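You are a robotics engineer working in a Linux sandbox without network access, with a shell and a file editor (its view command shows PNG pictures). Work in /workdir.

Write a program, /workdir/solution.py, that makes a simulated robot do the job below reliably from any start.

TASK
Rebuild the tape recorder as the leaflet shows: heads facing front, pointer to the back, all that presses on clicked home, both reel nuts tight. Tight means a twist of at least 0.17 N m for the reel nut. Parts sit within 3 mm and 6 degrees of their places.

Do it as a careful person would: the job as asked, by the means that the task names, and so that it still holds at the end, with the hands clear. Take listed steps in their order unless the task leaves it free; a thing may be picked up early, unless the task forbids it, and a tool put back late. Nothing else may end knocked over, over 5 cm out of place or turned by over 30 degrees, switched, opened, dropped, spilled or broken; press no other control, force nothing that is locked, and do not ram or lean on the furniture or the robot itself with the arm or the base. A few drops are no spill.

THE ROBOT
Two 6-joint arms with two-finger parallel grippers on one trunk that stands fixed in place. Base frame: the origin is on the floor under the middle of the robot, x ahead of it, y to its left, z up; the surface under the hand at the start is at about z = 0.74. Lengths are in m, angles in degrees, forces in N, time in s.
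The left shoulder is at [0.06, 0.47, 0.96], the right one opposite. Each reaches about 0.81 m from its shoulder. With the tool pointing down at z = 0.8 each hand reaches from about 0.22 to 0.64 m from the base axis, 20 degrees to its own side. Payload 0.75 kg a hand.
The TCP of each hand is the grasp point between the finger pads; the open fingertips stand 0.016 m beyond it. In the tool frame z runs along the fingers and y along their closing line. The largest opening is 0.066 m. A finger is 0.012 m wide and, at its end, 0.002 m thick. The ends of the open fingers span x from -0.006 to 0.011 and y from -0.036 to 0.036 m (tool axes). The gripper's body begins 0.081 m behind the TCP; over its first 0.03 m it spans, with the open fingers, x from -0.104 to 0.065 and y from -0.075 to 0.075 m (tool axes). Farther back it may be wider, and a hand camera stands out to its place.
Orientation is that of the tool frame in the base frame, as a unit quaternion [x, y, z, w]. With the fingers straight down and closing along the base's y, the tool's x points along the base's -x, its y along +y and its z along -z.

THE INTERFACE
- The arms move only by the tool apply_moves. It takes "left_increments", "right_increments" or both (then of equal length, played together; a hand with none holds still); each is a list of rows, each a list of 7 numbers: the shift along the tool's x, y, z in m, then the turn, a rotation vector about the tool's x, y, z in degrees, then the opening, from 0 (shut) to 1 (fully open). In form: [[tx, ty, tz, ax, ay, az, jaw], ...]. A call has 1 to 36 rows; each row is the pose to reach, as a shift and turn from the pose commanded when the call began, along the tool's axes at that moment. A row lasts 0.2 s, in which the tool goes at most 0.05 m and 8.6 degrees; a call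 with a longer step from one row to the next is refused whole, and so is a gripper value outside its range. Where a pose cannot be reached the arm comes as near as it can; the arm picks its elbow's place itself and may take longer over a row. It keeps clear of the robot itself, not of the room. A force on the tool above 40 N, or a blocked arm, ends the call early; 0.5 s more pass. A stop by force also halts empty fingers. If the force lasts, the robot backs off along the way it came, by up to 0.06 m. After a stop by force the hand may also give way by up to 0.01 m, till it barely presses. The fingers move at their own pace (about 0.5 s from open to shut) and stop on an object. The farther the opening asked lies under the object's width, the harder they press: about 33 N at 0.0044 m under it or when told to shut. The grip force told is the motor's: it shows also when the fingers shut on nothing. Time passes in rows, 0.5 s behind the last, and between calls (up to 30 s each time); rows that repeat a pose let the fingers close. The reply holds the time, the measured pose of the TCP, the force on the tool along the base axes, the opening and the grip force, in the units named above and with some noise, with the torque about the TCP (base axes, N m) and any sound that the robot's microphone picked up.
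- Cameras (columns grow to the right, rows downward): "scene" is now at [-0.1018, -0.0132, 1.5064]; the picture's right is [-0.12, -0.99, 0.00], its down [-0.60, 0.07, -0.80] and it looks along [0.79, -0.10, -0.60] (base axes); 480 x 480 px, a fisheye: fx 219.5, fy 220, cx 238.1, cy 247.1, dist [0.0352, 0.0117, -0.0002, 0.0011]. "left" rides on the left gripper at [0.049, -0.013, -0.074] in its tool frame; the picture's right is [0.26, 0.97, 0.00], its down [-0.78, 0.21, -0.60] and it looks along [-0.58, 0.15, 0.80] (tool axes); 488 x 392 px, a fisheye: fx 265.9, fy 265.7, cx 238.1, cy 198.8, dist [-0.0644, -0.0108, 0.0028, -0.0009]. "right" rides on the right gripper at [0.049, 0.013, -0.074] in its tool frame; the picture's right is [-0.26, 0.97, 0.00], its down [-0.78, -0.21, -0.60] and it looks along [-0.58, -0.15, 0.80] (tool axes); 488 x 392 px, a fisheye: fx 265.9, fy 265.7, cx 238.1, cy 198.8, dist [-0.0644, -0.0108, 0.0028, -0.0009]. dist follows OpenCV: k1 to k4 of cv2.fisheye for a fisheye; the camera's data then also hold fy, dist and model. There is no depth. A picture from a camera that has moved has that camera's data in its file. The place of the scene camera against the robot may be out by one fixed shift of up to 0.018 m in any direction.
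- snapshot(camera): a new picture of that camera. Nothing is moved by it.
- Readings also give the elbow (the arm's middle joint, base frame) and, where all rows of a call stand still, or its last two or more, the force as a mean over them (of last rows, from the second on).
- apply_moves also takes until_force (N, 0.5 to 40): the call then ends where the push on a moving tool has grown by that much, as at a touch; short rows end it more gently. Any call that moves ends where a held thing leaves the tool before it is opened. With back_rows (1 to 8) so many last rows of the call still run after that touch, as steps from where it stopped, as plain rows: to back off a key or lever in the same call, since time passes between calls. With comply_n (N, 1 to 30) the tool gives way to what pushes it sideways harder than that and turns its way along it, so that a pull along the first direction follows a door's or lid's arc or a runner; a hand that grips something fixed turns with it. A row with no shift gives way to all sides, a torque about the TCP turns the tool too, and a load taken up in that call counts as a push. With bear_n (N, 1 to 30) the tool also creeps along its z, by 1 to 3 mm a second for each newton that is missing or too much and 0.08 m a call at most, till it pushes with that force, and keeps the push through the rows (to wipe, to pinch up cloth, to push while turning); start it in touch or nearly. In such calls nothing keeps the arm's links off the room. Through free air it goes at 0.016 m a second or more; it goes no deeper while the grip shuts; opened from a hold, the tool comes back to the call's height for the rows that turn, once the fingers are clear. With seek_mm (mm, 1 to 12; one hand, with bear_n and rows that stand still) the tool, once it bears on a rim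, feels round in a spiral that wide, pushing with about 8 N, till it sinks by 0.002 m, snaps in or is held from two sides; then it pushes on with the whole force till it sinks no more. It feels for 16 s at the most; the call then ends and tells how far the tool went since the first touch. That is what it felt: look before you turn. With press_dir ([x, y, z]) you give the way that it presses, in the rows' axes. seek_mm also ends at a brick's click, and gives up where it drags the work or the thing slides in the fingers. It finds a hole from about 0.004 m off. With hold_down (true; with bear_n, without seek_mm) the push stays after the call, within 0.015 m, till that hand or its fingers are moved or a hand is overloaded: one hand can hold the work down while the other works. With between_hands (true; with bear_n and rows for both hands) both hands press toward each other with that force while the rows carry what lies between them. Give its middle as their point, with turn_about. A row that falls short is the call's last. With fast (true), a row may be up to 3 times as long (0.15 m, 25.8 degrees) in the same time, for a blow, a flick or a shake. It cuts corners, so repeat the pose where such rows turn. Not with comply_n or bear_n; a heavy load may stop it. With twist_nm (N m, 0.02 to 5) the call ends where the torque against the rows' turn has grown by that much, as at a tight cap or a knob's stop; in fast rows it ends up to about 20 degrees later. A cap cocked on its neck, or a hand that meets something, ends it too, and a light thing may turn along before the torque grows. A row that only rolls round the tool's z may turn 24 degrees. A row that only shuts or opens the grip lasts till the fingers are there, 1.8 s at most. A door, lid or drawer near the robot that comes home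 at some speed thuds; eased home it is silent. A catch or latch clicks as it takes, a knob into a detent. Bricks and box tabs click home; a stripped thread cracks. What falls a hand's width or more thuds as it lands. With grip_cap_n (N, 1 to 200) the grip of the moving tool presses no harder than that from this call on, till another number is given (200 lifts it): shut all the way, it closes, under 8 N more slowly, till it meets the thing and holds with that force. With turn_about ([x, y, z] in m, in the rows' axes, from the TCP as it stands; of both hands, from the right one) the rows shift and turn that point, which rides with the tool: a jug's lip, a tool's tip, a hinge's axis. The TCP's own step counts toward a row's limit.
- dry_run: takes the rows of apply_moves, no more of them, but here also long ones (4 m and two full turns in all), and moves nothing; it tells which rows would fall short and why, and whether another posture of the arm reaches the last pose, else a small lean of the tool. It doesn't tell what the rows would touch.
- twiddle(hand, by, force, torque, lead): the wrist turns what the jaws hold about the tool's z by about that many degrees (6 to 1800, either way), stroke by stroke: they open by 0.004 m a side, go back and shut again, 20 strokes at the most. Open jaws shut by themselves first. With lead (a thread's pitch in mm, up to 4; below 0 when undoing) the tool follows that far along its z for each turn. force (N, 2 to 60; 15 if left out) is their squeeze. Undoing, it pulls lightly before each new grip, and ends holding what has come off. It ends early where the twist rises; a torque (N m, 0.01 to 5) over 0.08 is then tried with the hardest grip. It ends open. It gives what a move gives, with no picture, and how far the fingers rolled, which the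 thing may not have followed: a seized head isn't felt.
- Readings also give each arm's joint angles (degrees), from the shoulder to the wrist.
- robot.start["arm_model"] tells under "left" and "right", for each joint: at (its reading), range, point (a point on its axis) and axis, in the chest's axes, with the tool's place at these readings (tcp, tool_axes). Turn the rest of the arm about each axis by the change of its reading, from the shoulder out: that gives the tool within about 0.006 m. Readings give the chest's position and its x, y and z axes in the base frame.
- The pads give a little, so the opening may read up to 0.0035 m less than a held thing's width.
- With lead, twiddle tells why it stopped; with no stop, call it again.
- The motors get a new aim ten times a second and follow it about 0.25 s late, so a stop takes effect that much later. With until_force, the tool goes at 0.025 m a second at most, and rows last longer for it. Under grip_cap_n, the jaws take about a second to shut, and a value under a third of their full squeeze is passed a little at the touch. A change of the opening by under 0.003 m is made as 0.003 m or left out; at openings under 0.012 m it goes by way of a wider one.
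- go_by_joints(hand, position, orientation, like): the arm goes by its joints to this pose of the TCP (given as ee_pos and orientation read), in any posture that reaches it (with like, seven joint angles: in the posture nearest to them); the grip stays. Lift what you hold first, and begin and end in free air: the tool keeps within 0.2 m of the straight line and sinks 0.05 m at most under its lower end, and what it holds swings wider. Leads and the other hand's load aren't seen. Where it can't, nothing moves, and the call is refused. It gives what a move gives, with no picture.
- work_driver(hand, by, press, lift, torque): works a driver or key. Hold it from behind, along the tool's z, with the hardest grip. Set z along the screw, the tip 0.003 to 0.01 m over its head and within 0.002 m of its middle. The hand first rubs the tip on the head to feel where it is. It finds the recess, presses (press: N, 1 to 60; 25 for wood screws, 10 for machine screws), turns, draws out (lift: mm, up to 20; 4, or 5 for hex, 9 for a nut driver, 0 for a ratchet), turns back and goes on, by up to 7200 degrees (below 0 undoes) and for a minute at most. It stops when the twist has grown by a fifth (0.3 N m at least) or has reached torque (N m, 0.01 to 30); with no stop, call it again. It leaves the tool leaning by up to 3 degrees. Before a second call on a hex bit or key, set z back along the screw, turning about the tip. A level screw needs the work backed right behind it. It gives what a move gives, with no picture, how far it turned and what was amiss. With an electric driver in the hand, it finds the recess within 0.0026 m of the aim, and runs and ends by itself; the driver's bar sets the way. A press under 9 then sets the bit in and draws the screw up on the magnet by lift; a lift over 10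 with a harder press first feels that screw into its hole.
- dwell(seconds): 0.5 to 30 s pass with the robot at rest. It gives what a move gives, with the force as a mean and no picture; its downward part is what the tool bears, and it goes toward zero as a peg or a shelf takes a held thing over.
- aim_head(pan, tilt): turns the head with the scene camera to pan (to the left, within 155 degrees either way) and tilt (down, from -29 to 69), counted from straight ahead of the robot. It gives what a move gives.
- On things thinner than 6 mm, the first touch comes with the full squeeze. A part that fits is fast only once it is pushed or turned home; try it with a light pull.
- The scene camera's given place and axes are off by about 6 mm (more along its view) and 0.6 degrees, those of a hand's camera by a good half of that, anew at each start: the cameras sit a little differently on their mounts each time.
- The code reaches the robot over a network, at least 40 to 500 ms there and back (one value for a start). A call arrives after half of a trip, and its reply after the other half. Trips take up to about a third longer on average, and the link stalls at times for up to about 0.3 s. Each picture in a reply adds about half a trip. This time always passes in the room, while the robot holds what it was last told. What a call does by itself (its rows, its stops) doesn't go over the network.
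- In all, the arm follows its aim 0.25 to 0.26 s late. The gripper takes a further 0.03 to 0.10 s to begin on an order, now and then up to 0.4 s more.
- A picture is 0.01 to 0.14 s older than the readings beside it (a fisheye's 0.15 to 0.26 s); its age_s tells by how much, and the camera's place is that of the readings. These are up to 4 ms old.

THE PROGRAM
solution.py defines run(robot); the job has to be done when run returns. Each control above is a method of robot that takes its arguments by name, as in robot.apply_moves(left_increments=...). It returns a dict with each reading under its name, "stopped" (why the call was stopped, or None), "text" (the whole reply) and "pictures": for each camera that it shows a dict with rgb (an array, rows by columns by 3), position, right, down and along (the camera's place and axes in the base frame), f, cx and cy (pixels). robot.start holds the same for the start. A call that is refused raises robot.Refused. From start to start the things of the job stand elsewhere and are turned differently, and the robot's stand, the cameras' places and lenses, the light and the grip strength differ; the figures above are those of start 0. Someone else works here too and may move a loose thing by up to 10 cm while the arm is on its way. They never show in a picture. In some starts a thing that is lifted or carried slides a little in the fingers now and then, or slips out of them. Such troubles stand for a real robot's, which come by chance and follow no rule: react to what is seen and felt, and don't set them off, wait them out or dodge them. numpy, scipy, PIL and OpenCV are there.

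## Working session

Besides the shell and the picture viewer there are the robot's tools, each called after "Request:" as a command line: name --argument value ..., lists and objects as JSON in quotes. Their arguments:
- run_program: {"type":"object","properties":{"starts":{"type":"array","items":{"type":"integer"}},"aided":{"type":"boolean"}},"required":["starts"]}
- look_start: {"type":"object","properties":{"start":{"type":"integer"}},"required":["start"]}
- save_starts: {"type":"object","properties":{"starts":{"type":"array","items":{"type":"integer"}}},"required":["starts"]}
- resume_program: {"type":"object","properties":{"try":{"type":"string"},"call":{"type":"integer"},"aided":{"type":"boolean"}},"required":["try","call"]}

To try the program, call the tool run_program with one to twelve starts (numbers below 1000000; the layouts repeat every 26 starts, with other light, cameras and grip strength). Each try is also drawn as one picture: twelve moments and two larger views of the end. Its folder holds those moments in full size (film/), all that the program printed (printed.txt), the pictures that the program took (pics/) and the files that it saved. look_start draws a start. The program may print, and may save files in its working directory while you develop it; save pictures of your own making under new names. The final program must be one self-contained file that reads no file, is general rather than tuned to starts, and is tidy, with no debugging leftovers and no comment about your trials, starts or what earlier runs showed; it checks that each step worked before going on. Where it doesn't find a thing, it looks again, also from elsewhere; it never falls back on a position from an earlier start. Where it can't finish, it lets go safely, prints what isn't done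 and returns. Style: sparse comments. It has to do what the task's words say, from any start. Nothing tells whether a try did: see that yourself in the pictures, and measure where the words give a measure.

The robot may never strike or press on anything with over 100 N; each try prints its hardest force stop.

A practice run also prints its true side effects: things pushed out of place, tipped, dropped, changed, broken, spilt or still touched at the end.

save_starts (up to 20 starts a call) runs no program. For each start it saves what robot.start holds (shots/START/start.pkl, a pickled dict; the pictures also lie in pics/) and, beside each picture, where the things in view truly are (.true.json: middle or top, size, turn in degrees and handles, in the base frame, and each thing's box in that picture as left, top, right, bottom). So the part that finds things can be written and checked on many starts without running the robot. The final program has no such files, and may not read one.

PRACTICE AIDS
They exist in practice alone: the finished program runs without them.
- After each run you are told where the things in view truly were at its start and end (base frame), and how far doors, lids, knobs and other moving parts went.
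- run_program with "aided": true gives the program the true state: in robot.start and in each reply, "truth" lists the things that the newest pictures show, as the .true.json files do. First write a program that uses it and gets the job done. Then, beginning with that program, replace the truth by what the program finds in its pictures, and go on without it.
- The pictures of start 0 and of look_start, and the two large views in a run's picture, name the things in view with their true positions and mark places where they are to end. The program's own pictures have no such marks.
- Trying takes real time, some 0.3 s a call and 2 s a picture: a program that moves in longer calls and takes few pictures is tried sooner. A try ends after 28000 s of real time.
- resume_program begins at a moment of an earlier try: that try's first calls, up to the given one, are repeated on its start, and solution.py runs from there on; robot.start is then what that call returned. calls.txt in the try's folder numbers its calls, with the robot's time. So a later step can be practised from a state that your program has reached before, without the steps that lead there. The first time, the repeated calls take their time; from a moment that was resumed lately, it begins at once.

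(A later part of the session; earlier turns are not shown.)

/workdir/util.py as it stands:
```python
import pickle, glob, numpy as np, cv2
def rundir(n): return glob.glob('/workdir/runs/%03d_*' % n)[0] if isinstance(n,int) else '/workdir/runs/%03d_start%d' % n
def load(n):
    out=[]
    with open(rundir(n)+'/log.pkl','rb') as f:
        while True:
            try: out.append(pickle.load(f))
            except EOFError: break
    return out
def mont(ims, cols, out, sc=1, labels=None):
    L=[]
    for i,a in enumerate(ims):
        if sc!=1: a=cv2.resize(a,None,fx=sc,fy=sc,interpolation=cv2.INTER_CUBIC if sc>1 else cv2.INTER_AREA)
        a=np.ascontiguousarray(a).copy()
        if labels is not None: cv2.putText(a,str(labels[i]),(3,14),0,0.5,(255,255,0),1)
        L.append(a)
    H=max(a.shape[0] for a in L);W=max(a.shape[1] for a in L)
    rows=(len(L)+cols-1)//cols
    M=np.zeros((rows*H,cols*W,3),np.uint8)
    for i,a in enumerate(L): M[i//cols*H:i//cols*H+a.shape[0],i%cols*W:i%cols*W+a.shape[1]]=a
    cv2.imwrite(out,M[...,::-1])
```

View /workdir/v/a.png

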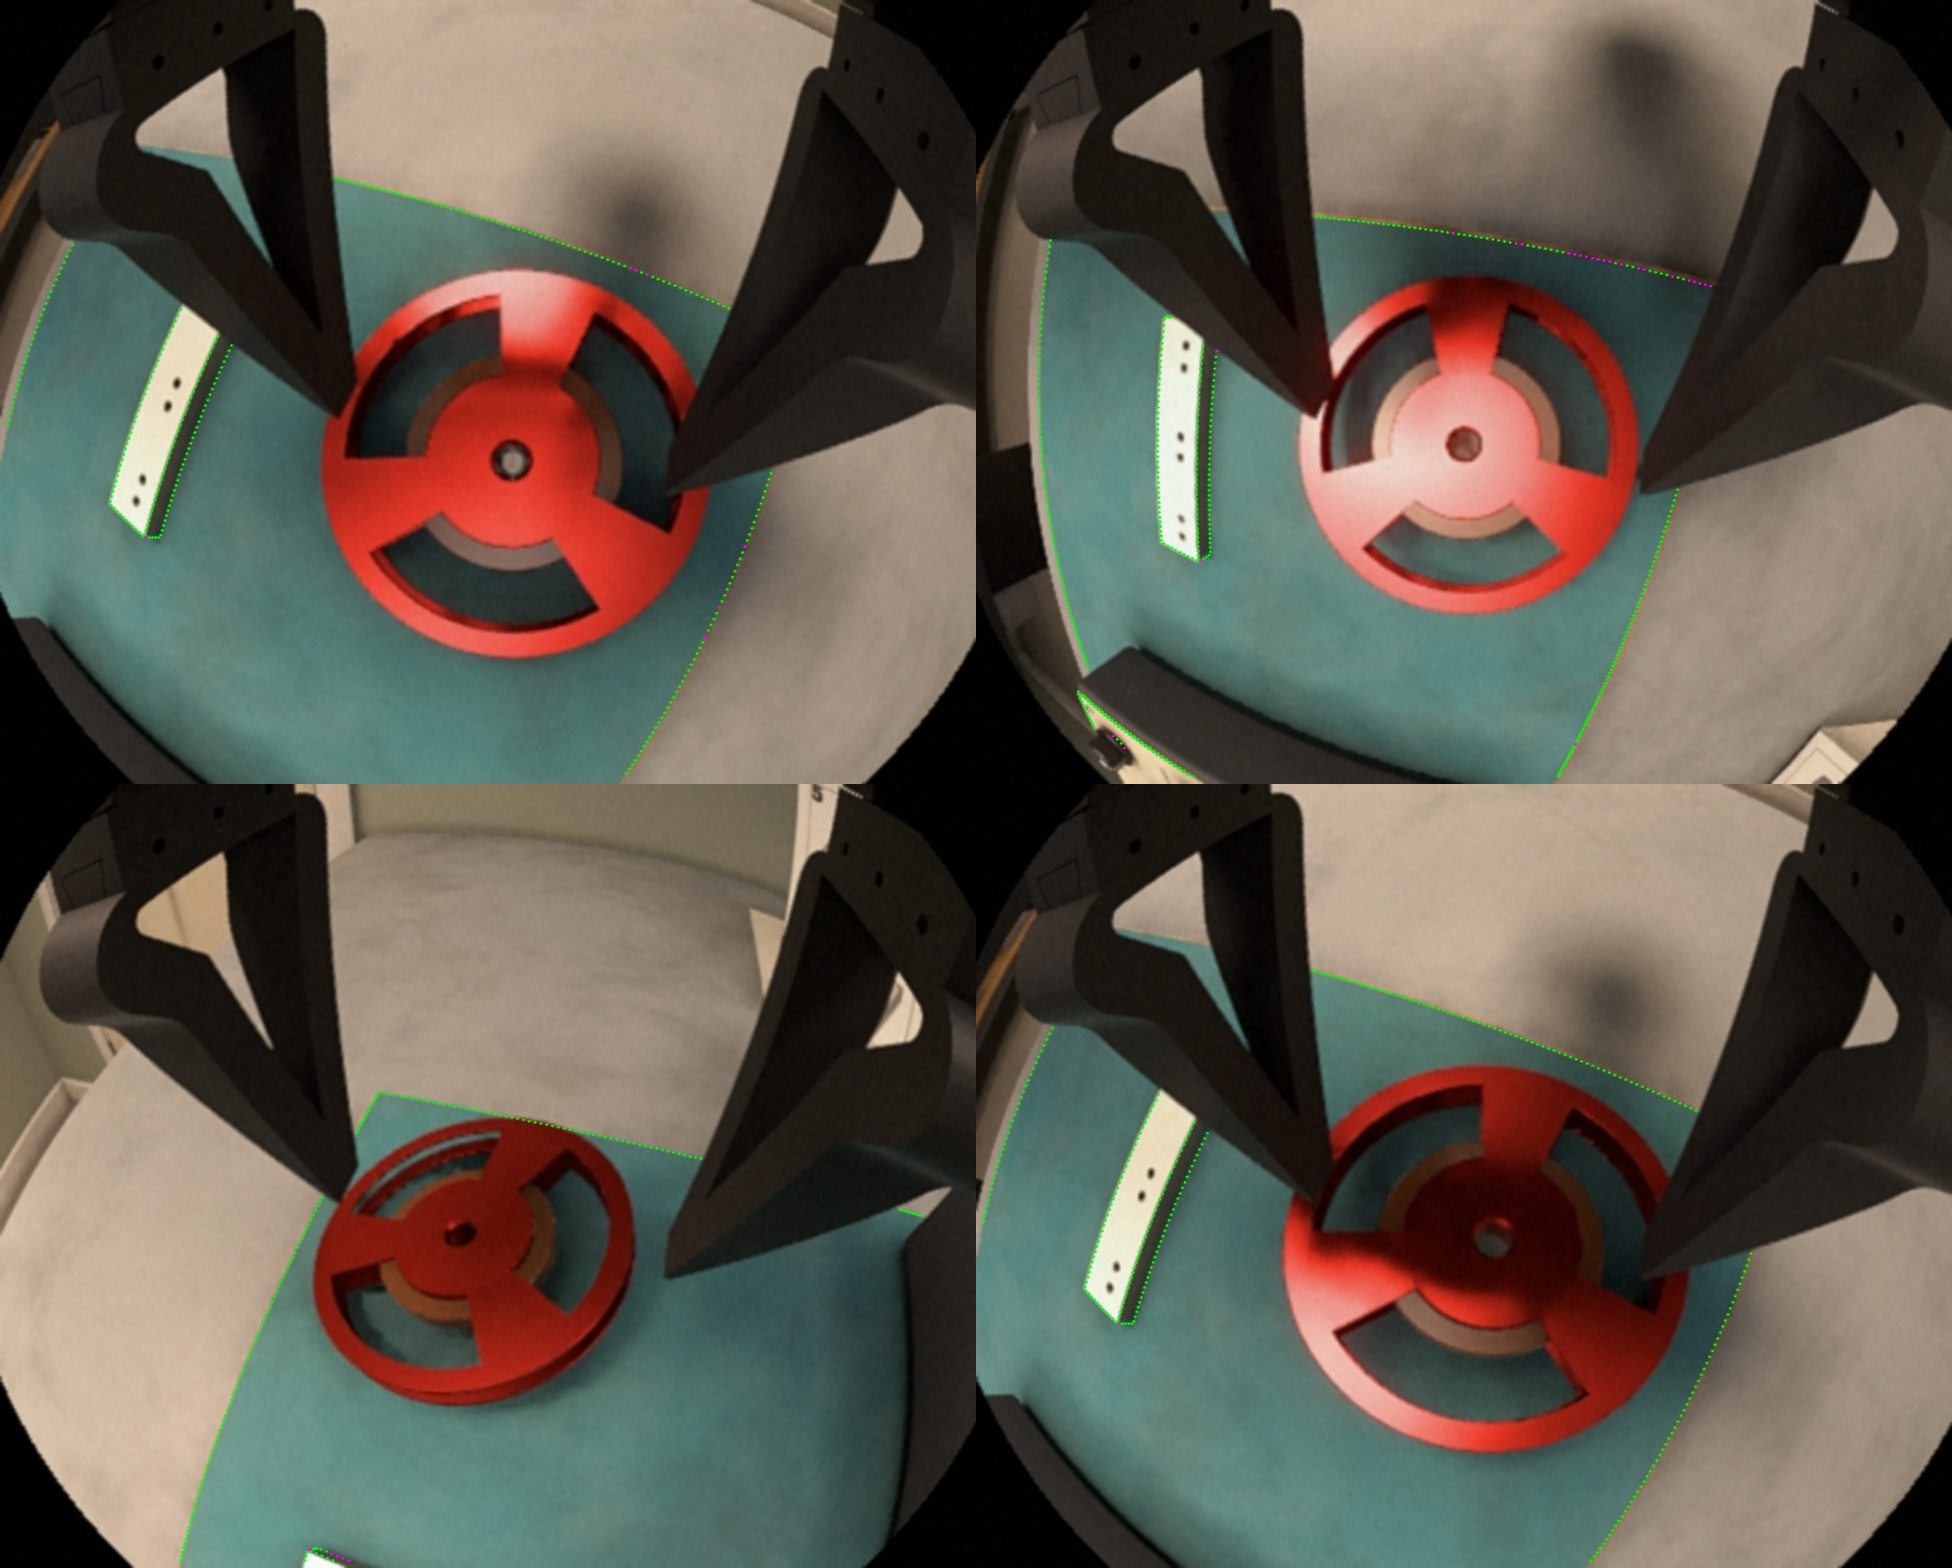

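```bash
cd /workdir && for f in runs/01[46]_start*/out.txt; do grep -a -B3 -E "slipped" $f | grep -a -E "sighted|slipped|over|refit" | cut -c1-110 | sed "s#^#${f:5:13} #"; done; echo; grep -a -n -E "platform" runs/016_start161/out.txt | cut -c1-170 | head -24; echo; grep -a -n "knob" runs/016_start171/out.txt | cut -c1-170 | head -12;  echo; grep -a -n "pinch" runs/016_start166/out.txt | cut -c1-170 | head -12
```

```text
014_start144/       sighted 0.77 [-0.   0.2 -0.9 -0.   0.   0.4] red reel at [ 65.6 319.1  14. ] yaw -20 tilt 0 TRUE off [ 0
014_start144/ Trying again: the part slipped out of the fingers.
014_start149/       refit 0.72 [ 0.1 -0.   0.2 -0.1 -0.1  0.2]
014_start149/ Trying again: the part slipped out of the fingers.
016_start160/       sighted 0.79 [ 0.   0.4 -1.  -0.  -0.   0.4] red reel at [ 65.6 319.2  13.8] yaw 100 tilt 0 TRUE off [ 0
016_start160/ Trying again: the part slipped out of the fingers.
016_start162/       sighted 0.77 [ 0.4 -0.4 -0.2 -0.  -0.  -0.1] silver reel at [  65.7 -318.8   14.7] yaw 20 tilt 0 TRUE of
016_start162/ Trying again: the part slipped out of the fingers.
016_start166/       sighted 0.72 [-0.1 -0.1  0.5  0.  -0.  -0. ] silver reel at [  65.3 -318.8   15.4] yaw 20 tilt 0 TRUE of
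016_start166/ Trying again: the part slipped out of the fingers.
016_start170/       sighted 0.73 [ 0.4 -0.4 -0.6 -0.  -0.  -0.5] silver reel at [  66.  -319.1   14.3] yaw 20 tilt 0 TRUE of
016_start170/ Trying again: the part slipped out of the fingers.

42:      found 15075 lead 15075 platform at [ 99.3 193.    6.2] yaw 4 tilt 0 TRUE off [ 0.2 -1.  -0.5] yaw -99 tilt 0
49:      found 11336 lead 11336 platform at [165.3 -64.9   2.2] yaw -1 tilt 9 TRUE off [ 0.2 -0.1 -1.5] yaw -68 tilt 12
402:===== platform
407:      found 20265 lead 7617 platform at [ 99.6 192.4   6.2] yaw -1 tilt 0 TRUE off [-0.1 -0.4 -0.5] yaw -99 tilt 0
408:   plan platform cost 2.9 left SEAT w 52 [100 192   7] hd 133 lean -35 -> [52 68 76] hd 150 lean -35 
411:      sighted 0.68 [-0.2 -0.2 -0.2 -0.  -0.   0. ] platform at [ 99.4 192.2   6. ] yaw -1 tilt 0 TRUE off [ 0.1 -0.2 -0.3] yaw -99 tilt 0
418:      over platform at [ 52.2  66.5 122.1] yaw 15 tilt 2 TRUE off [ 0.3 -0.5 -1.4] yaw -82 tilt 1
419:486 t919 l peck platform aim [0. 0.] level 0.0 landed [1.4 0.8 1.1] F [-11.  12.   5.] open 53.0 
420:487 t921 l peck platform aim [-0.7 -0.2] level 0.9 landed [ 1.8  1.  -0.4] F [ 4. -2.  8.] open 53.0 
421:488 t923 l peck platform aim [-1.3 -0.5] level 0.3 landed [ 1.7  1.3 -0.8] F [ 4. -4.  8.] open 53.0 
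422:489 t926 l peck platform aim [-1.9 -0.9] level -0.3 landed [-0.5  1.9 -6.6] F [-0.  2.  2.] open 53.0 
425:      on post [84.6 82.5 81.7 32.5 22.7 22.5] [-0.1  0.   0.7 -0.  -0.   0. ] platform at [52.1 68.  76.4] yaw 15 tilt 0 TRUE off [ 0.4 -0.  -0.7] yaw -82 tilt 0
426:496 t933 l MOUNTED platform clicked False F [ 6. -5. -4.] open 66.0 
427:===== platform
428:Trying again: no hand can take the platform to its place.
429:Trying again: no hand can take the platform to its place.
430:Trying again: no hand can take the platform to its place.
500:      found 20501 lead 20501 platform at [165.8 -65.8   0.9] yaw -1 tilt 12 TRUE off [-0.3  0.8 -0.2] yaw -68 tilt 12
501:Trying again: no hand can take the platform to its place.
502:Trying again: no hand can take the platform to its place.
503:Trying again: no hand can take the platform to its place.
572:      found 20183 lead 20183 platform at [164.3 -65.8   1.8] yaw -2 tilt 10 TRUE off [-111.8  133.8   73.9] yaw -82 tilt 0
573:Trying again: no hand can take the platform to its place.
574:Trying again: no hand can take the platform to its place.

306:===== knob
311:      found 5875 lead 3863 knob at [164.8 101.5  -2.8] yaw -166 tilt 0 TRUE off [ 2.7 -0.5  0.5] yaw -162 tilt 0
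316:      found 6739 lead 5280 knob at [164.6 101.5  -2.8] yaw -163 tilt 0 TRUE off [ 2.9 -0.5  0.5] yaw -162 tilt 0
317:Trying again: no hand can take the knob to its place.
318:Trying again: no hand can take the knob to its place.
319:Trying again: no hand can take the knob to its place.
333:      found 660 lead 654 knob at [-48.9  74.6  79.1] yaw 100 tilt 90 TRUE off [216.4  26.4 -81.4] yaw -162 tilt 0
339:      found 963 lead 963 knob at [-31.1  40.2  79.1] yaw 179 tilt 90 TRUE off [198.6  60.8 -81.4] yaw -162 tilt 0
345:      found 460 lead 940 knob at [-29.2 -11.7  79.1] yaw -179 tilt 90 TRUE off [196.7 112.7 -81.4] yaw -162 tilt 0
356:      found 537 lead 397 knob at [-45.3  13.4  79.1] yaw -179 tilt 90 TRUE off [212.8  87.6 -81.4] yaw -162 tilt 0
361:      found 744 lead 40 knob at [-68.4 -74.   76.8] yaw -167 tilt 180 TRUE off [235.9 175.  -79.1] yaw -162 tilt 0
371:      found 1179 lead 458 knob at [-43.3  -3.2  79.1] yaw -170 tilt 90 TRUE off [210.8 104.2 -81.4] yaw -162 tilt 0

50:      found 3374 lead 464 pinch roller at [ 151.5 -130.7    1.3] yaw -3 tilt 33
167:===== pinch roller
173:Trying again: no hand can take the pinch roller to its place.
174:Trying again: no hand can take the pinch roller to its place.
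175:Trying again: no hand can take the pinch roller to its place.
193:      found 1444 lead 1444 pinch roller at [ -38.3 -390.9   13.1] yaw -83 tilt 90 TRUE off [188.8 258.9 -11.4] yaw -164 tilt 34
238:      found 836 lead 836 pinch roller at [-61.3  -5.5  81.1] yaw -8 tilt 90 TRUE off [ 211.8 -126.5  -79.4] yaw -164 tilt 34
243:      found 1311 lead 1311 pinch roller at [-55.5  77.3  81.1] yaw -102 tilt 90
252:      found 1187 lead 1065 pinch roller at [ 38.4 133.7  81.1] yaw -96 tilt 90 TRUE off [ 112.1 -265.7  -79.4] yaw -164 tilt 34
269:      found 2386 lead 2386 pinch roller at [-54.3  77.1  81.1] yaw 92 tilt 90 TRUE off [ 204.8 -209.1  -79.4] yaw -164 tilt 34
274:      found 865 lead 906 pinch roller at [-30.1  43.   81.1] yaw -168 tilt 90 TRUE off [ 180.6 -175.   -79.4] yaw -164 tilt 34
288:      found 460 lead 502 pinch roller at [-53.7 -65.3  81.1] yaw -86 tilt 90 TRUE off [204.2 -66.7 -79.4] yaw -164 tilt 34
```

```bash
cd /workdir && cat > t_slip.py <<'E'
import glob
from util import *
for d in sorted(glob.glob('runs/01[46]_start*')):
    run,s=int(d[5:8]),int(d.split('start')[1])
    L=[e for e in load((run,s)) if e[1]=='apply_moves']
    for i,(n,name,kw,res) in enumerate(L):
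        h='left' if 'left_increments' in kw else 'right'
        rows=kw[h+'_increments']
        weak=rows[-1][6]==0 and res[h+'_opening']>0.005 and res[h+'_gripper_force']<20
        if 'left the tool' in str(res.get('stopped')) or weak:
            print(run,s,n,'WEAK' if weak else 'LEFT',[(round(e[3][h+'_ee_pos'][2],3),e[3][h+'_opening'],e[3][h+'_gripper_force']) for e in L[i-2:i+2]],res.get('heard'))
E
timeout 500 python t_slip.py | cut -c1-220 | head -40
```

```text
14 110 364 WEAK [(0.767, 0.0139, 33.4), (0.781, 0.0139, 32.8), (0.798, 0.0147, 0.4), (0.879, 0.0139, 32.6)] None
14 144 504 LEFT [(0.784, 0.066, 0.2), (0.784, 0.0542, 32.8), (0.801, 0.0, 23.6), (0.801, 0.0, 24.0)] None
14 149 567 LEFT [(0.795, 0.0423, 33.2), (0.81, 0.0423, 33.1), (0.853, 0.0, 16.9), (0.853, 0.0, 16.5)] None
16 160 467 LEFT [(0.783, 0.0542, 33.0), (0.798, 0.0542, 33.7), (0.816, 0.0, 25.4), (0.816, 0.0, 26.0)] None
16 162 550 LEFT [(0.77, 0.0423, 29.5), (0.786, 0.0423, 30.1), (0.803, 0.0, 23.7), (0.803, 0.0, 23.3)] None
16 163 97 WEAK [(0.784, 0.029, 0.0), (0.784, 0.0173, 30.4), (0.799, 0.0183, 0.2), (0.815, 0.0171, 31.1)] None
16 166 722 WEAK [(0.774, 0.0551, 0.1), (0.775, 0.0425, 28.3), (0.788, 0.0436, 0.6), (0.793, 0.0, 21.9)] None
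16 166 723 LEFT [(0.775, 0.0425, 28.3), (0.788, 0.0436, 0.6), (0.793, 0.0, 21.9), (0.793, 0.0, 22.3)] None
16 167 577 WEAK [(0.773, 0.0329, 0.1), (0.772, 0.0211, 32.8), (0.788, 0.0218, 0.1), (0.803, 0.0211, 33.3)] None
16 170 517 LEFT [(0.773, 0.0423, 29.9), (0.786, 0.0423, 30.0), (0.803, 0.0, 21.2), (0.803, 0.0, 20.9)] None
```

```bash
cd /workdir && awk '/===== nut/{c++} c>=2' runs/016_start165/out.txt | grep -a -v -E "travel miss| look " | cut -c1-190 | head -70
```

```text
===== nut
      found 661 lead 100 nut at [ 14.  -87.9  75. ] yaw 0 tilt 0 TRUE off [33.5 15.9 30.7] yaw -171 tilt 0
      found 450 lead 446 nut at [-36.6  21.6  80. ] yaw 161 tilt 90 TRUE off [89.1 42.4 19.7] yaw 149 tilt 0
      found 873 lead 83 nut at [-57.6  59.3  80. ] yaw -90 tilt 90 TRUE off [110.1   4.7  19.7] yaw 149 tilt 0
      found 585 lead 486 nut at [-43.1 -61.3  80. ] yaw 8 tilt 90 TRUE off [ 90.6 -10.7  25.7] yaw -171 tilt 0
      found 509 lead 10 nut at [-69.1 -70.   75. ] yaw -0 tilt 0 TRUE off [116.6  -2.   30.7] yaw -171 tilt 0
      found 610 lead 705 nut at [-42.   -6.9  80. ] yaw 3 tilt 90 TRUE off [ 89.5 -65.1  25.7] yaw -171 tilt 0
      found 1093 lead 333 nut at [-46.3  64.6  80. ] yaw 115 tilt 90 TRUE off [98.8 -0.6 19.7] yaw 149 tilt 0
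      found 468 lead 736 nut at [-43.7  -3.8  80. ] yaw -179 tilt 90 TRUE off [ 91.2 -68.2  25.7] yaw -171 tilt 0
      found 804 lead 573 nut at [ 26.3 113.4  80. ] yaw -43 tilt 90 TRUE off [ 26.2 -49.4  19.7] yaw 149 tilt 0
      found 547 lead 478 nut at [-43.1  -4.7  80. ] yaw -178 tilt 90 TRUE off [ 90.6 -67.3  25.7] yaw -171 tilt 0
      found 462 lead 58 nut at [-37.7  45.3  80. ] yaw -169 tilt 90 TRUE off [90.2 18.7 19.7] yaw 149 tilt 0
      found 516 lead 160 nut at [-43.5  52.8  80. ] yaw 178 tilt 90 TRUE off [96.  11.2 19.7] yaw 149 tilt 0
      found 740 lead 409 nut at [37.5 99.  80. ] yaw -63 tilt 90 TRUE off [ 15.  -35.   19.7] yaw 149 tilt 0
      found 1592 lead 674 nut at [-35.6  -9.   80. ] yaw -173 tilt 90 TRUE off [ 83.1 -63.   25.7] yaw -171 tilt 0
      found 1635 lead 1007 nut at [-33.6  14.7  80. ] yaw 171 tilt 90 TRUE off [86.1 49.3 19.7] yaw 149 tilt 0
      found 465 lead 101 nut at [-49.7  68.   80. ] yaw 61 tilt 90 TRUE off [102.2  -4.   19.7] yaw 149 tilt 0
      found 558 lead 436 nut at [-42.3  20.2  80. ] yaw 169 tilt 90 TRUE off [94.8 43.8 19.7] yaw 149 tilt 0
      found 1647 lead 1596 nut at [-46.1  76.1  80. ] yaw -99 tilt 90 TRUE off [ 98.6 -12.1  19.7] yaw 149 tilt 0
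      found 465 lead 248 nut at [-43.7   3.1  80. ] yaw -178 tilt 90 TRUE off [96.2 60.9 19.7] yaw 149 tilt 0
      found 566 lead 502 nut at [-43.7 -19.7  80. ] yaw -177 tilt 90 TRUE off [ 91.2 -52.3  25.7] yaw -171 tilt 0
      found 1376 lead 724 nut at [ 32.  116.9  80. ] yaw -63 tilt 90 TRUE off [ 20.5 -52.9  19.7] yaw 149 tilt 0
      found 582 lead 76 nut at [ 48.4 125.1  80. ] yaw -68 tilt 90 TRUE off [  4.1 -61.1  19.7] yaw 149 tilt 0
      found 527 lead 363 nut at [-31.9 116.2  75. ] yaw 176 tilt 180 TRUE off [ 84.4 -52.2  24.7] yaw 149 tilt 0
      found 735 lead 56 nut at [ 50.5 -10.7  80. ] yaw -84 tilt 90 TRUE off [ -3.  -61.3  25.7] yaw -171 tilt 0
      found 520 lead 271 nut at [-106.8   63.1   80. ] yaw -9 tilt 90 TRUE off [159.3   0.9  19.7] yaw 149 tilt 0
      found 1014 lead 251 nut at [65.5 28.4 75. ] yaw 0 tilt 0 TRUE off [-13.   35.6  24.7] yaw 149 tilt 0
LOST the nut cannot be made out
END ['nut'] t 2686.5
```

```bash
cd /workdir && grep -a -n -B28 "not on its post" runs/016_start174/out.txt | grep -a -v -E "travel miss" | cut -c1-190 | head -40; grep -a -n -i -E "stopped in|force stop|over 40" runs/016_start1{65,71}/out.txt | grep -a -v twist | cut -c1-260 | head
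```

```text
440-501 look r sup 0.87 corr [-1.  -0.8  0.2 -0.2  0.  -0.2]
441-      refit 0.66 [-0.2  0.  -0.1  0.  -0.  -0.1]
442-      over nut at [ 53.7 -67.5 125.4] yaw -139 tilt 0 TRUE off [ 0.8  0.5 -0.7] yaw -151 tilt 1
443-505 t966 r peck nut aim [ 2.  -3.5] level 0.0 landed [ 1.6 -0.4 -0.3] F [7. 8. 9.] open 22.4 
444-506 t969 r peck nut aim [-0.2  0. ] level 0.0 landed [0.7 0.2 0.4] F [-3. -6.  4.] open 22.4 
445-507 t971 r peck nut aim [-0.8 -0.3] level 0.2 landed [2.  2.  0.4] F [7. 7. 7.] open 22.4 
446-508 t973 r peck nut aim [-1.5 -1. ] level 0.3 landed [0.5 0.2 0.1] F [1. 1. 5.] open 22.4 
447-509 t976 r peck nut aim [-2.1 -1.4] level 0.3 landed [-0.2 -1.5 -2.2] F [-2. -3.  3.] open 22.4 
448-510 t977 r   deeper [ 0.3 -1.9 -4.7] F [-13. -15.   8.] open 22.4 
449-511 t978 r down [ 0.1 -2.  -0. ] F [ 2.  3. -4.] open 22.4 
450-512 look r sup 0.84 corr [ 0.3 -0.1 -0.1 -0.   0.   0. ]
451-      refit 0.74 [ 0.  -0.1 -0.  -0.1  0.1 -0.2]
452-512 t978 r seen [-0.1 -0.1  0. ] F [ 2.  3. -4.] open 22.4 
453-518 look r sup 0.85 corr [ 0.  -0.2  0.3  0.1  0.1 -0. ]
454-      on post [18.7] [ 0.3  0.2 -0.2 -0.  -0.  -0. ] nut at [ 52.5 -67.8 105.4] yaw -139 tilt 0 TRUE off [ 22.   25.8 -14.7] yaw -131 tilt 125
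456-520 look r sup 0.79 corr [-1.2 -0.4 -0.8  0.1 -0.1  0.1]
457-      on post [13.5] [-0.1  0.4 -0.4 -0.1  0.1 -0. ] nut at [ 52.1 -67.6 105.3] yaw -139 tilt 0 TRUE off [ 22.4  25.6 -14.6] yaw -131 tilt 125
460-524 look l sup 0.85 corr [ 0.2  1.3 -0.8  0.   0.1  0.1]
461-      on post [12.1] [ 1.3 -0.3 -0.2  0.1 -0.  -0. ] nut at [ 53.5 -68.3 105.4] yaw -139 tilt 0 TRUE off [ 21.   26.3 -14.7] yaw -131 tilt 125
463-526 look l sup 0.73 corr [-1.4 -1.2  1.  -0.3  0.2 -0.2]
464-      on post [12.2] [-0.2  0.4 -0.5  0.   0.1 -0. ] nut at [ 52.1 -67.6 105.2] yaw -139 tilt 0 TRUE off [ 22.4  25.6 -14.5] yaw -131 tilt 125
467-529 look r sup 0.72 corr [0.4 1.7 0.4 0.2 0.  0.1]
468:Trying again: the nut is not on its post.
runs/016_start165/out.txt:507:573 t1084 r TRAVEL CUT [146.9 231.7  80.1   4.7  -1.3 160.1] F [-9. -9. -4.] open 22.2 | stops so far: 1, the hardest at 40 N / stopped in row 6 (right hand): the force on the tool passed its limit at 40 N (the readings are from a
runs/016_start165/out.txt:508:574 t1086 r TRAVEL CUT [147.9 230.1  79.8   0.9   0.  149.4] F [ 1.  1. -1.] open 22.2 | stops so far: 2, the hardest at 40 N / stopped in row 5 (right hand): the force on the tool passed its limit at 40 N (the readings are from a
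runs/016_start165/out.txt:509:575 t1088 r TRAVEL CUT [161.5 231.9  80.8  -0.1   0.2  59.7] F [ -9. -11.  -5.] open 22.2 | stops so far: 3, the hardest at 40 N / stopped in row 5 (right hand): the force on the tool passed its limit at 40 N (the readings are fro
runs/016_start165/out.txt:939:1190 t2260 l stroke 19 turned 40 off [ 1.   0.1  0.2  0.3 -0.2 -0. ] torque [-27.9  -3.6 -39. ] F [-7.  5. -3.] open 22.2 | stops so far: 3, the hardest at 40 N / stopped in row 7 (left hand): the torque grew by the amount asked; 
runs/016_start165/out.txt:943:1196 t2267 l stroke 20 turned 5 off [-0.8  0.1 -0.4  0.1  0.5 -0. ] torque [-16.3  12.7 -50. ] F [-8.  9.  0.] open 22.6 | stops so far: 3, the hardest at 40 N / stopped in row 3 (left hand): the torque grew by the amount asked; t
runs/016_start165/out.txt:947:1202 t2272 l stroke 21 turned 7 off [-0.7  0.3 -0.9  0.2  0.3 -0. ] torque [-25.   -2.5 -61. ] F [-10.   9.  -0.] open 22.2 | stops so far: 3, the hardest at 40 N / stopped in row 3 (left hand): the torque grew by the amount asked
runs/016_start171/out.txt:590:660 t1362 r stroke 18 turned 119 off [ 2.4 -0.5  0.4  0.  -0.4 -0. ] torque [-24.  12. -31.] F [5. 6. 1.] open 23.8 | stops so far: 1, the hardest at 40 N / stopped in row 18 (right hand): the torque grew by the amount asked; the 
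runs/016_start171/out.txt:594:666 t1371 r stroke 19 turned 25 off [ 1.5 -0.6 -0.3 -0.1 -0.5 -0. ] torque [  2. -14. -39.] F [-8. -5. -4.] open 22.1 | stops so far: 1, the hardest at 40 N / stopped in row 4 (right hand): the torque grew by the amount asked; the
runs/016_start171/out.txt:598:673 t1379 r stroke 20 turned 27 off [ 0.8 -2.4 -2.  -0.2 -0.1 -0. ] torque [ -2.  -6. -52.] F [-9. -5. -1.] open 22.3 | stops so far: 1, the hardest at 40 N / stopped in row 6 (right hand): the torque grew by the amount asked; the
runs/016_start171/out.txt:680:797 t1652 l stroke 20 turned 47 off [-0.5  0.2 -0.2  0.1  0.3 -0. ] torque [-14.  -4. -12.] F [-1.  1. -1.] open 22.6 | stops so far: 1, the hardest at 40 N / stopped in row 7 (left hand): the torque grew by the amount asked; the 
```

```bash
cd /workdir && sed -n 470,560p runs/016_start165/out.txt | cut -c1-200; grep -a -n -m1 -B6 "stops so far" runs/016_start171/out.txt | cut -c1-300
```

```text
527 t998 r peck nut aim [ 2.  -3.5] level 0.0 landed [ 0.7 -1.4 -4.7] F [2. 3. 4.] open 22.2 
528 t1000 r peck nut aim [0.5 0.2] level -4.4 landed [ 2.1 -0.3 -5. ] F [ 2.  0. 11.] open 22.6 
529 t1003 r peck nut aim [0.3 0.7] level -4.6 landed [ 2.3  0.1 -1.3] F [-3. -4.  8.] open 22.2 
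530 t1005 r peck nut aim [-0.4  0.8] level -4.6 landed [ 2.1 -0.1 -1.4] F [-1. -2.  9.] open 22.2 
531 t1007 r peck nut aim [-0.9  1. ] level -4.6 landed [ 2.  -0.5 -5.2] F [ 3.  4. 10.] open 22.2 
532 t1010 r peck nut aim [-1.1  1.3] level -4.7 landed [ 2.   0.7 -1.4] F [ 2.  2. 12.] open 22.2 
533 t1012 r peck nut aim [-1.5  1.2] level -4.7 landed [ 1.9  0.2 -1.9] F [-5. -8.  9.] open 22.2 
534 t1014 r peck nut aim [-2.1  1.3] level -4.7 landed [ 1.8 -0.6 -5. ] F [ 3.  4. 10.] open 22.2 
535 t1016 r peck nut aim [-2.5  1.9] level -4.8 landed [ 1.7 -0.4 -5. ] F [-2. -4.  6.] open 22.2 
536 t1019 r peck nut aim [-2.8  2.2] level -4.8 landed [-0.4  4.8  0.2] F [3. 3. 9.] open 22.2 
541 look r sup 0.79 corr [ 0.1 -0.3  0.1  0.  -0.   0. ]
      refit 0.66 [-0.5 -0.  -0.5 -0.2 -0.1 -0.1]
      over nut at [ 50.3 -67.3 121.3] yaw -163 tilt 0 TRUE off [1.2 0.3 0.4] yaw -152 tilt 0
543 t1027 r peck nut aim [ 2.  -3.5] level 0.0 landed [ 2.1 -1.8 -1.3] F [4. 6. 8.] open 22.2 
544 t1029 r peck nut aim [-0.2  1. ] level -4.8 landed [ 2.4 -0.1 -1.1] F [-1.  0. 12.] open 22.2 
545 t1031 r peck nut aim [-1.   1.1] level -4.6 landed [ 1.4 -1.5 -4.9] F [-2. -3.  8.] open 22.2 
546 t1034 r peck nut aim [-1.8  0.3] level -5.0 landed [ 1.4 -1.3 -4.9] F [3. 2. 9.] open 22.2 
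547 t1036 r peck nut aim [-2.3  0.7] level -5.0 landed [1.3 3.1 0.3] F [4. 4. 9.] open 22.2 
548 t1038 r peck nut aim [-2.9 -0.4] level -5.0 landed [0.5 1.1 0.2] F [ 4.  5. 10.] open 22.2 
549 t1040 r peck nut aim [-3.2 -1.1] level -5.0 landed [ 1.  -1.7 -4.7] F [-6. -9.  4.] open 22.2 
550 t1043 r peck nut aim [-3.6 -0.3] level -5.0 landed [ 0.8 -1.8 -4.6] F [-0. -3.  5.] open 22.2 
551 t1045 r peck nut aim [-4.   0.4] level -4.9 landed [ 0.9 -1.6 -4.8] F [6. 6. 9.] open 22.2 
552 t1047 r peck nut aim [-4.4  1.1] level -4.9 landed [ 0.4 -1.4 -4.7] F [-3. -4.  6.] open 22.2 
555 look r sup 0.77 corr [ 0.1 -0.1  0.   0.  -0.   0. ]
      refit 0.66 [ 0.3  0.   0.3 -0.1 -0.4 -0. ]
      over nut at [ 52.  -66.8 121.6] yaw -163 tilt 0 TRUE off [0.5 0.8 0.1] yaw -151 tilt 0
559 t1056 r peck nut aim [ 2.  -3.5] level 0.0 landed [ 1.  -2.  -4.6] F [-3. -2.  3.] open 22.2 
560 t1058 r peck nut aim [0.2 1. ] level -5.0 landed [ 2.3  0.4 -0.5] F [ 0.  1. 12.] open 22.2 
561 t1060 r peck nut aim [-0.4  1.2] level -5.0 landed [2.2 3.5 0.4] F [2. 2. 8.] open 22.2 
562 t1063 r peck nut aim [-1.   0.4] level -5.0 landed [2.4 3.1 0.1] F [ 6.  8. 10.] open 22.2 
563 t1066 r peck nut aim [-1.6 -0.2] level -4.9 landed [ 1.1 -1.6 -4.3] F [-4. -4.  6.] open 22.2 
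564 t1068 r peck nut aim [-2.1  0.6] level -4.8 landed [ 1.1 -1.8 -4.5] F [-10. -10.   5.] open 22.2 
565 t1070 r peck nut aim [-3.7  1.7] level -4.8 landed [ 1.1 -1.8 -4.5] F [-2. -4.  6.] open 22.2 
566 t1073 r peck nut aim [-4.4  2.6] level -4.8 landed [ 1.1 -1.7 -4.7] F [ 3.  2. 10.] open 22.2 
567 t1075 r peck nut aim [-5.1  3.4] level -4.8 landed [ 1.3 -1.6 -4.8] F [ 4.  3. 10.] open 22.2 
568 t1077 r peck nut aim [-4.4  4.1] level -4.8 landed [ 0.8 -1.8 -4.7] F [-11. -16.   7.] open 22.2 
Trying again: the nut does not go onto its post.
573 t1084 r TRAVEL CUT [146.9 231.7  80.1   4.7  -1.3 160.1] F [-9. -9. -4.] open 22.2 | stops so far: 1, the hardest at 40 N / stopped in row 6 (right hand): the force on the tool passed its limit at
574 t1086 r TRAVEL CUT [147.9 230.1  79.8   0.9   0.  149.4] F [ 1.  1. -1.] open 22.2 | stops so far: 2, the hardest at 40 N / stopped in row 5 (right hand): the force on the tool passed its limit at
575 t1088 r TRAVEL CUT [161.5 231.9  80.8  -0.1   0.2  59.7] F [ -9. -11.  -5.] open 22.2 | stops so far: 3, the hardest at 40 N / stopped in row 5 (right hand): the force on the tool passed its limit
581 t1098 r travel miss [-1.3 -0.6 -7.6 -0.9  0.7  0.2] F [ 6.  6. -3.] open 65.9 | stops so far: 3, the hardest at 40 N
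582 look r sup 0.64 corr [ 1.7 -3.9  3.6  0.2  0.6  0. ]
583 t1101 r travel miss [-1.1 -0.8 -3.1 -0.   0.3 -0.4] F [-3. -9.  3.] open 65.9 | stops so far: 3, the hardest at 40 N
584 look r sup 0.00 corr [0. 0. 0. 0. 0. 0.]
      found 5267 lead 1603 nut at [-154.8 -240.3    7. ] yaw -0 tilt 0 TRUE off [-0.7  3.3 -0.3] yaw -150 tilt 0
   plan nut cost 2.3 right SEAT w 24 [-155 -240    9] hd -7 lean -35 -> [ 52 -68 108] hd -150 lean -35 
585 t1108 r travel miss [ 0.6 -0.1  0.9  0.1 -0.3  0.2] F [-7. -4.  2.] open 65.9 | stops so far: 3, the hardest at 40 N
586 look r sup 0.92 corr [-1.9  4.1 -3.6 -0.1 -0.7  0. ]
      sighted 0.63 [-1.2  2.  -0.2  0.  -0.   0. ] nut at [-156.  -238.3    6.7] yaw -0 tilt 0 TRUE off [ 0.5  1.3 -0. ] yaw -150 tilt 0
588 t1112 r at the grasp [-0.6 -0.4 -0.9] F [-6. -3.  2.] open 35.1 | stops so far: 3, the hardest at 40 N
592 look r sup 0.91 corr [-0.   0.2  0.3  0.1  0.   0. ]
      refit 0.71 [-1.  -0.   0.7  0.1 -0.5  0.1]
594 t1125 r travel miss [ 2.5 -0.2  4.4  0.3 -0.3 -0. ] F [-1. -3.  1.] open 23.0 | stops so far: 3, the hardest at 40 N
595 look r sup 0.00 corr [0. 0. 0. 0. 0. 0.]
      refit 0.64 [ 0.5  0.1 -0.5  0.1  0.7  0.1]
      over nut at [ 53.9 -66.9 127.1] yaw -143 tilt 1 TRUE off [ 0.6 -0.1  0.6] yaw 67 tilt 1
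599 t1131 r peck nut aim [ 2.  -3.5] level 0.0 landed [2.7 0.3 8.3] F [ 1.  3. 12.] open 22.6 | stops so far: 3, the hardest at 40 N
600 t1134 r peck nut aim [0. 0.] level 0.0 landed [2.5 0.6 8.3] F [-1. -1. 11.] open 22.6 | stops so far: 3, the hardest at 40 N
601 t1136 r peck nut aim [-0.8 -0.2] level 0.0 landed [2.4 1.5 8.2] F [ 5.  4. 12.] open 22.6 | stops so far: 3, the hardest at 40 N
602 t1138 r peck nut aim [-1.5 -0.6] level 0.0 landed [1.  1.8 8.5] F [ 5.  5. 12.] open 22.6 | stops so far: 3, the hardest at 40 N
603 t1140 r peck nut aim [-1.8 -1.1] level 0.0 landed [0.1 0.5 8.2] F [ 0.  0. 12.] open 22.6 | stops so far: 3, the hardest at 40 N
604 t1142 r peck nut aim [-1.8 -1.8] level 0.0 landed [-0.8  0.3  8.5] F [-2. -1. 11.] open 22.6 | stops so far: 3, the hardest at 40 N
605 t1145 r peck nut aim [-1.3 -2.1] level 0.0 landed [-0.3  1.   8.3] F [-0.  1. 12.] open 22.6 | stops so far: 3, the hardest at 40 N
606 t1147 r peck nut aim [-1.1 -2.5] level 0.0 landed [-0.4  1.1  8.3] F [ 3.  2. 13.] open 22.6 | stops so far: 3, the hardest at 40 N
607 t1149 r peck nut aim [-0.9 -3. ] level 0.0 landed [-0.4  1.1  8.3] F [-0.  1. 13.] open 22.6 | stops so far: 3, the hardest at 40 N
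608 t1152 r peck nut aim [-0.8 -3.4] level 0.0 landed [0.1 0.7 8.3] F [ 5.  7. 12.] open 22.6 | stops so far: 3, the hardest at 40 N
613 look r sup 0.52 corr [ 6.6  5.  -0.7 -0.2 -0.1  1.5]
      refit 0.75 [-0.1 -0.1 -0.   0.2  1.3  0.1]
      over nut at [ 55.6 -62.3 119. ] yaw -141 tilt 1 TRUE off [-6.1 -4.7  1.7] yaw 71 tilt 3
617 t1162 r peck nut aim [ 2.  -3.5] level 0.0 landed [1.9 1.3 7.7] F [-8. -7. 12.] open 22.6 | stops so far: 3, the hardest at 40 N
618 t1164 r peck nut aim [0. 0.] level 0.0 landed [1.9 1.5 7.7] F [-3. -3. 11.] open 22.6 | stops so far: 3, the hardest at 40 N
619 t1166 r peck nut aim [-0.6 -0.4] level 0.0 landed [2.4 2.5 7.6] F [ 5.  5. 13.] open 22.6 | stops so far: 3, the hardest at 40 N
620 t1169 r peck nut aim [-1.3 -1.2] level 0.0 landed [1.1 2.1 7.9] F [ 4.  7. 14.] open 22.6 | stops so far: 3, the hardest at 40 N
621 t1171 r peck nut aim [-1.6 -1.8] level 0.0 landed [0.7 1.2 7.6] F [ 4.  5. 13.] open 22.6 | stops so far: 3, the hardest at 40 N
622 t1173 r peck nut aim [-1.8 -2.2] level 0.0 landed [-0.6  0.6  7.7] F [-7. -7. 11.] open 22.6 | stops so far: 3, the hardest at 40 N
623 t1176 r peck nut aim [-1.4 -2.6] level 0.0 landed [ 0.  -0.   7.6] F [ 0.  1. 12.] open 22.6 | stops so far: 3, the hardest at 40 N
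624 t1178 r peck nut aim [-1.6 -3.2] level 0.0 landed [ 0.3 -0.5  7.7] F [ 1.  1. 12.] open 22.6 | stops so far: 3, the hardest at 40 N
625 t1180 r peck nut aim [-2.4 -3.3] level 0.0 landed [-0.8 -1.2  7.6] F [-5. -5. 13.] open 22.6 | stops so far: 3, the hardest at 40 N
626 t1182 r peck nut aim [-0.6 -2.6] level 0.0 landed [ 1.  -0.9  7.9] F [-1. -1. 12.] open 22.6 | stops so far: 3, the hardest at 40 N
631 look r sup 0.65 corr [ 0.1  0.4  0.6 -0.1  0.1  0.3]
      refit 0.68 [-0.2 -0.  -0.1  0.  -0.5 -0.1]
      over nut at [ 49.9 -67.  119.1] yaw -143 tilt 1 TRUE off [-5.4 -5.   1.6] yaw 70 tilt 4
635 t1193 r peck nut aim [ 2.  -3.5] level 0.0 landed [2.6 2.1 8.2] F [-0.  1. 12.] open 22.2 | stops so far: 3, the hardest at 40 N
636 t1195 r peck nut aim [ 0.  -0.2] level 0.0 landed [3.  2.4 8.1] F [-6. -6. 14.] open 22.2 | stops so far: 3, the hardest at 40 N
637 t1197 r peck nut aim [-0.9 -1.1] level 0.0 landed [2.6 2.5 8.2] F [ 5.  5. 15.] open 22.2 | stops so far: 3, the hardest at 40 N
638 t1200 r peck nut aim [-1.7 -1.9] level 0.0 landed [1.3 1.6 7.9] F [ 2.  2. 14.] open 22.2 | stops so far: 3, the hardest at 40 N
639 t1202 r peck nut aim [-2.1 -2.4] level 0.0 landed [0.6 1.2 8.1] F [-4. -3. 12.] open 22.2 | stops so far: 3, the hardest at 40 N
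640 t1204 r peck nut aim [-2.3 -3.1] level 0.0 landed [0.1 1.3 7.9] F [ 5.  5. 14.] open 22.2 | stops so far: 3, the hardest at 40 N
641 t1206 r peck nut aim [-2.3 -3.6] level 0.0 landed [-0.7  0.2  8. ] F [ 1.  2. 12.] open 22.2 | stops so far: 3, the hardest at 40 N
642 t1209 r peck nut aim [-1.8 -3.8] level 0.0 landed [0.4 0.4 7.9] F [ 2.  4. 13.] open 22.2 | stops so far: 3, the hardest at 40 N
643 t1211 r peck nut aim [-1.9 -4.4] level 0.0 landed [0.1 0.1 7.9] F [-4. -1. 13.] open 22.2 | stops so far: 3, the hardest at 40 N
314-344 t611 l travel miss [-0.5 -1.   0.6 -0.3  0.3 -0.4] F [-9.  9.  1.] open 66.0 
315-345 look l sup 0.75 corr [-0.1 -0.  -0.8  0.1  0.  -0. ]
316-      found 6739 lead 5280 knob at [164.6 101.5  -2.8] yaw -163 tilt 0 TRUE off [ 2.9 -0.5  0.5] yaw -162 tilt 0
317-Trying again: no hand can take the knob to its place.
318-Trying again: no hand can take the knob to its place.
319-Trying again: no hand can take the knob to its place.
320:352 t623 l travel miss [ 2.1 -1.8 11.9 -0.6 -0.9  0.1] F [12. -9. -2.] open 66.0 | stops so far: 1, the hardest at 40 N
```

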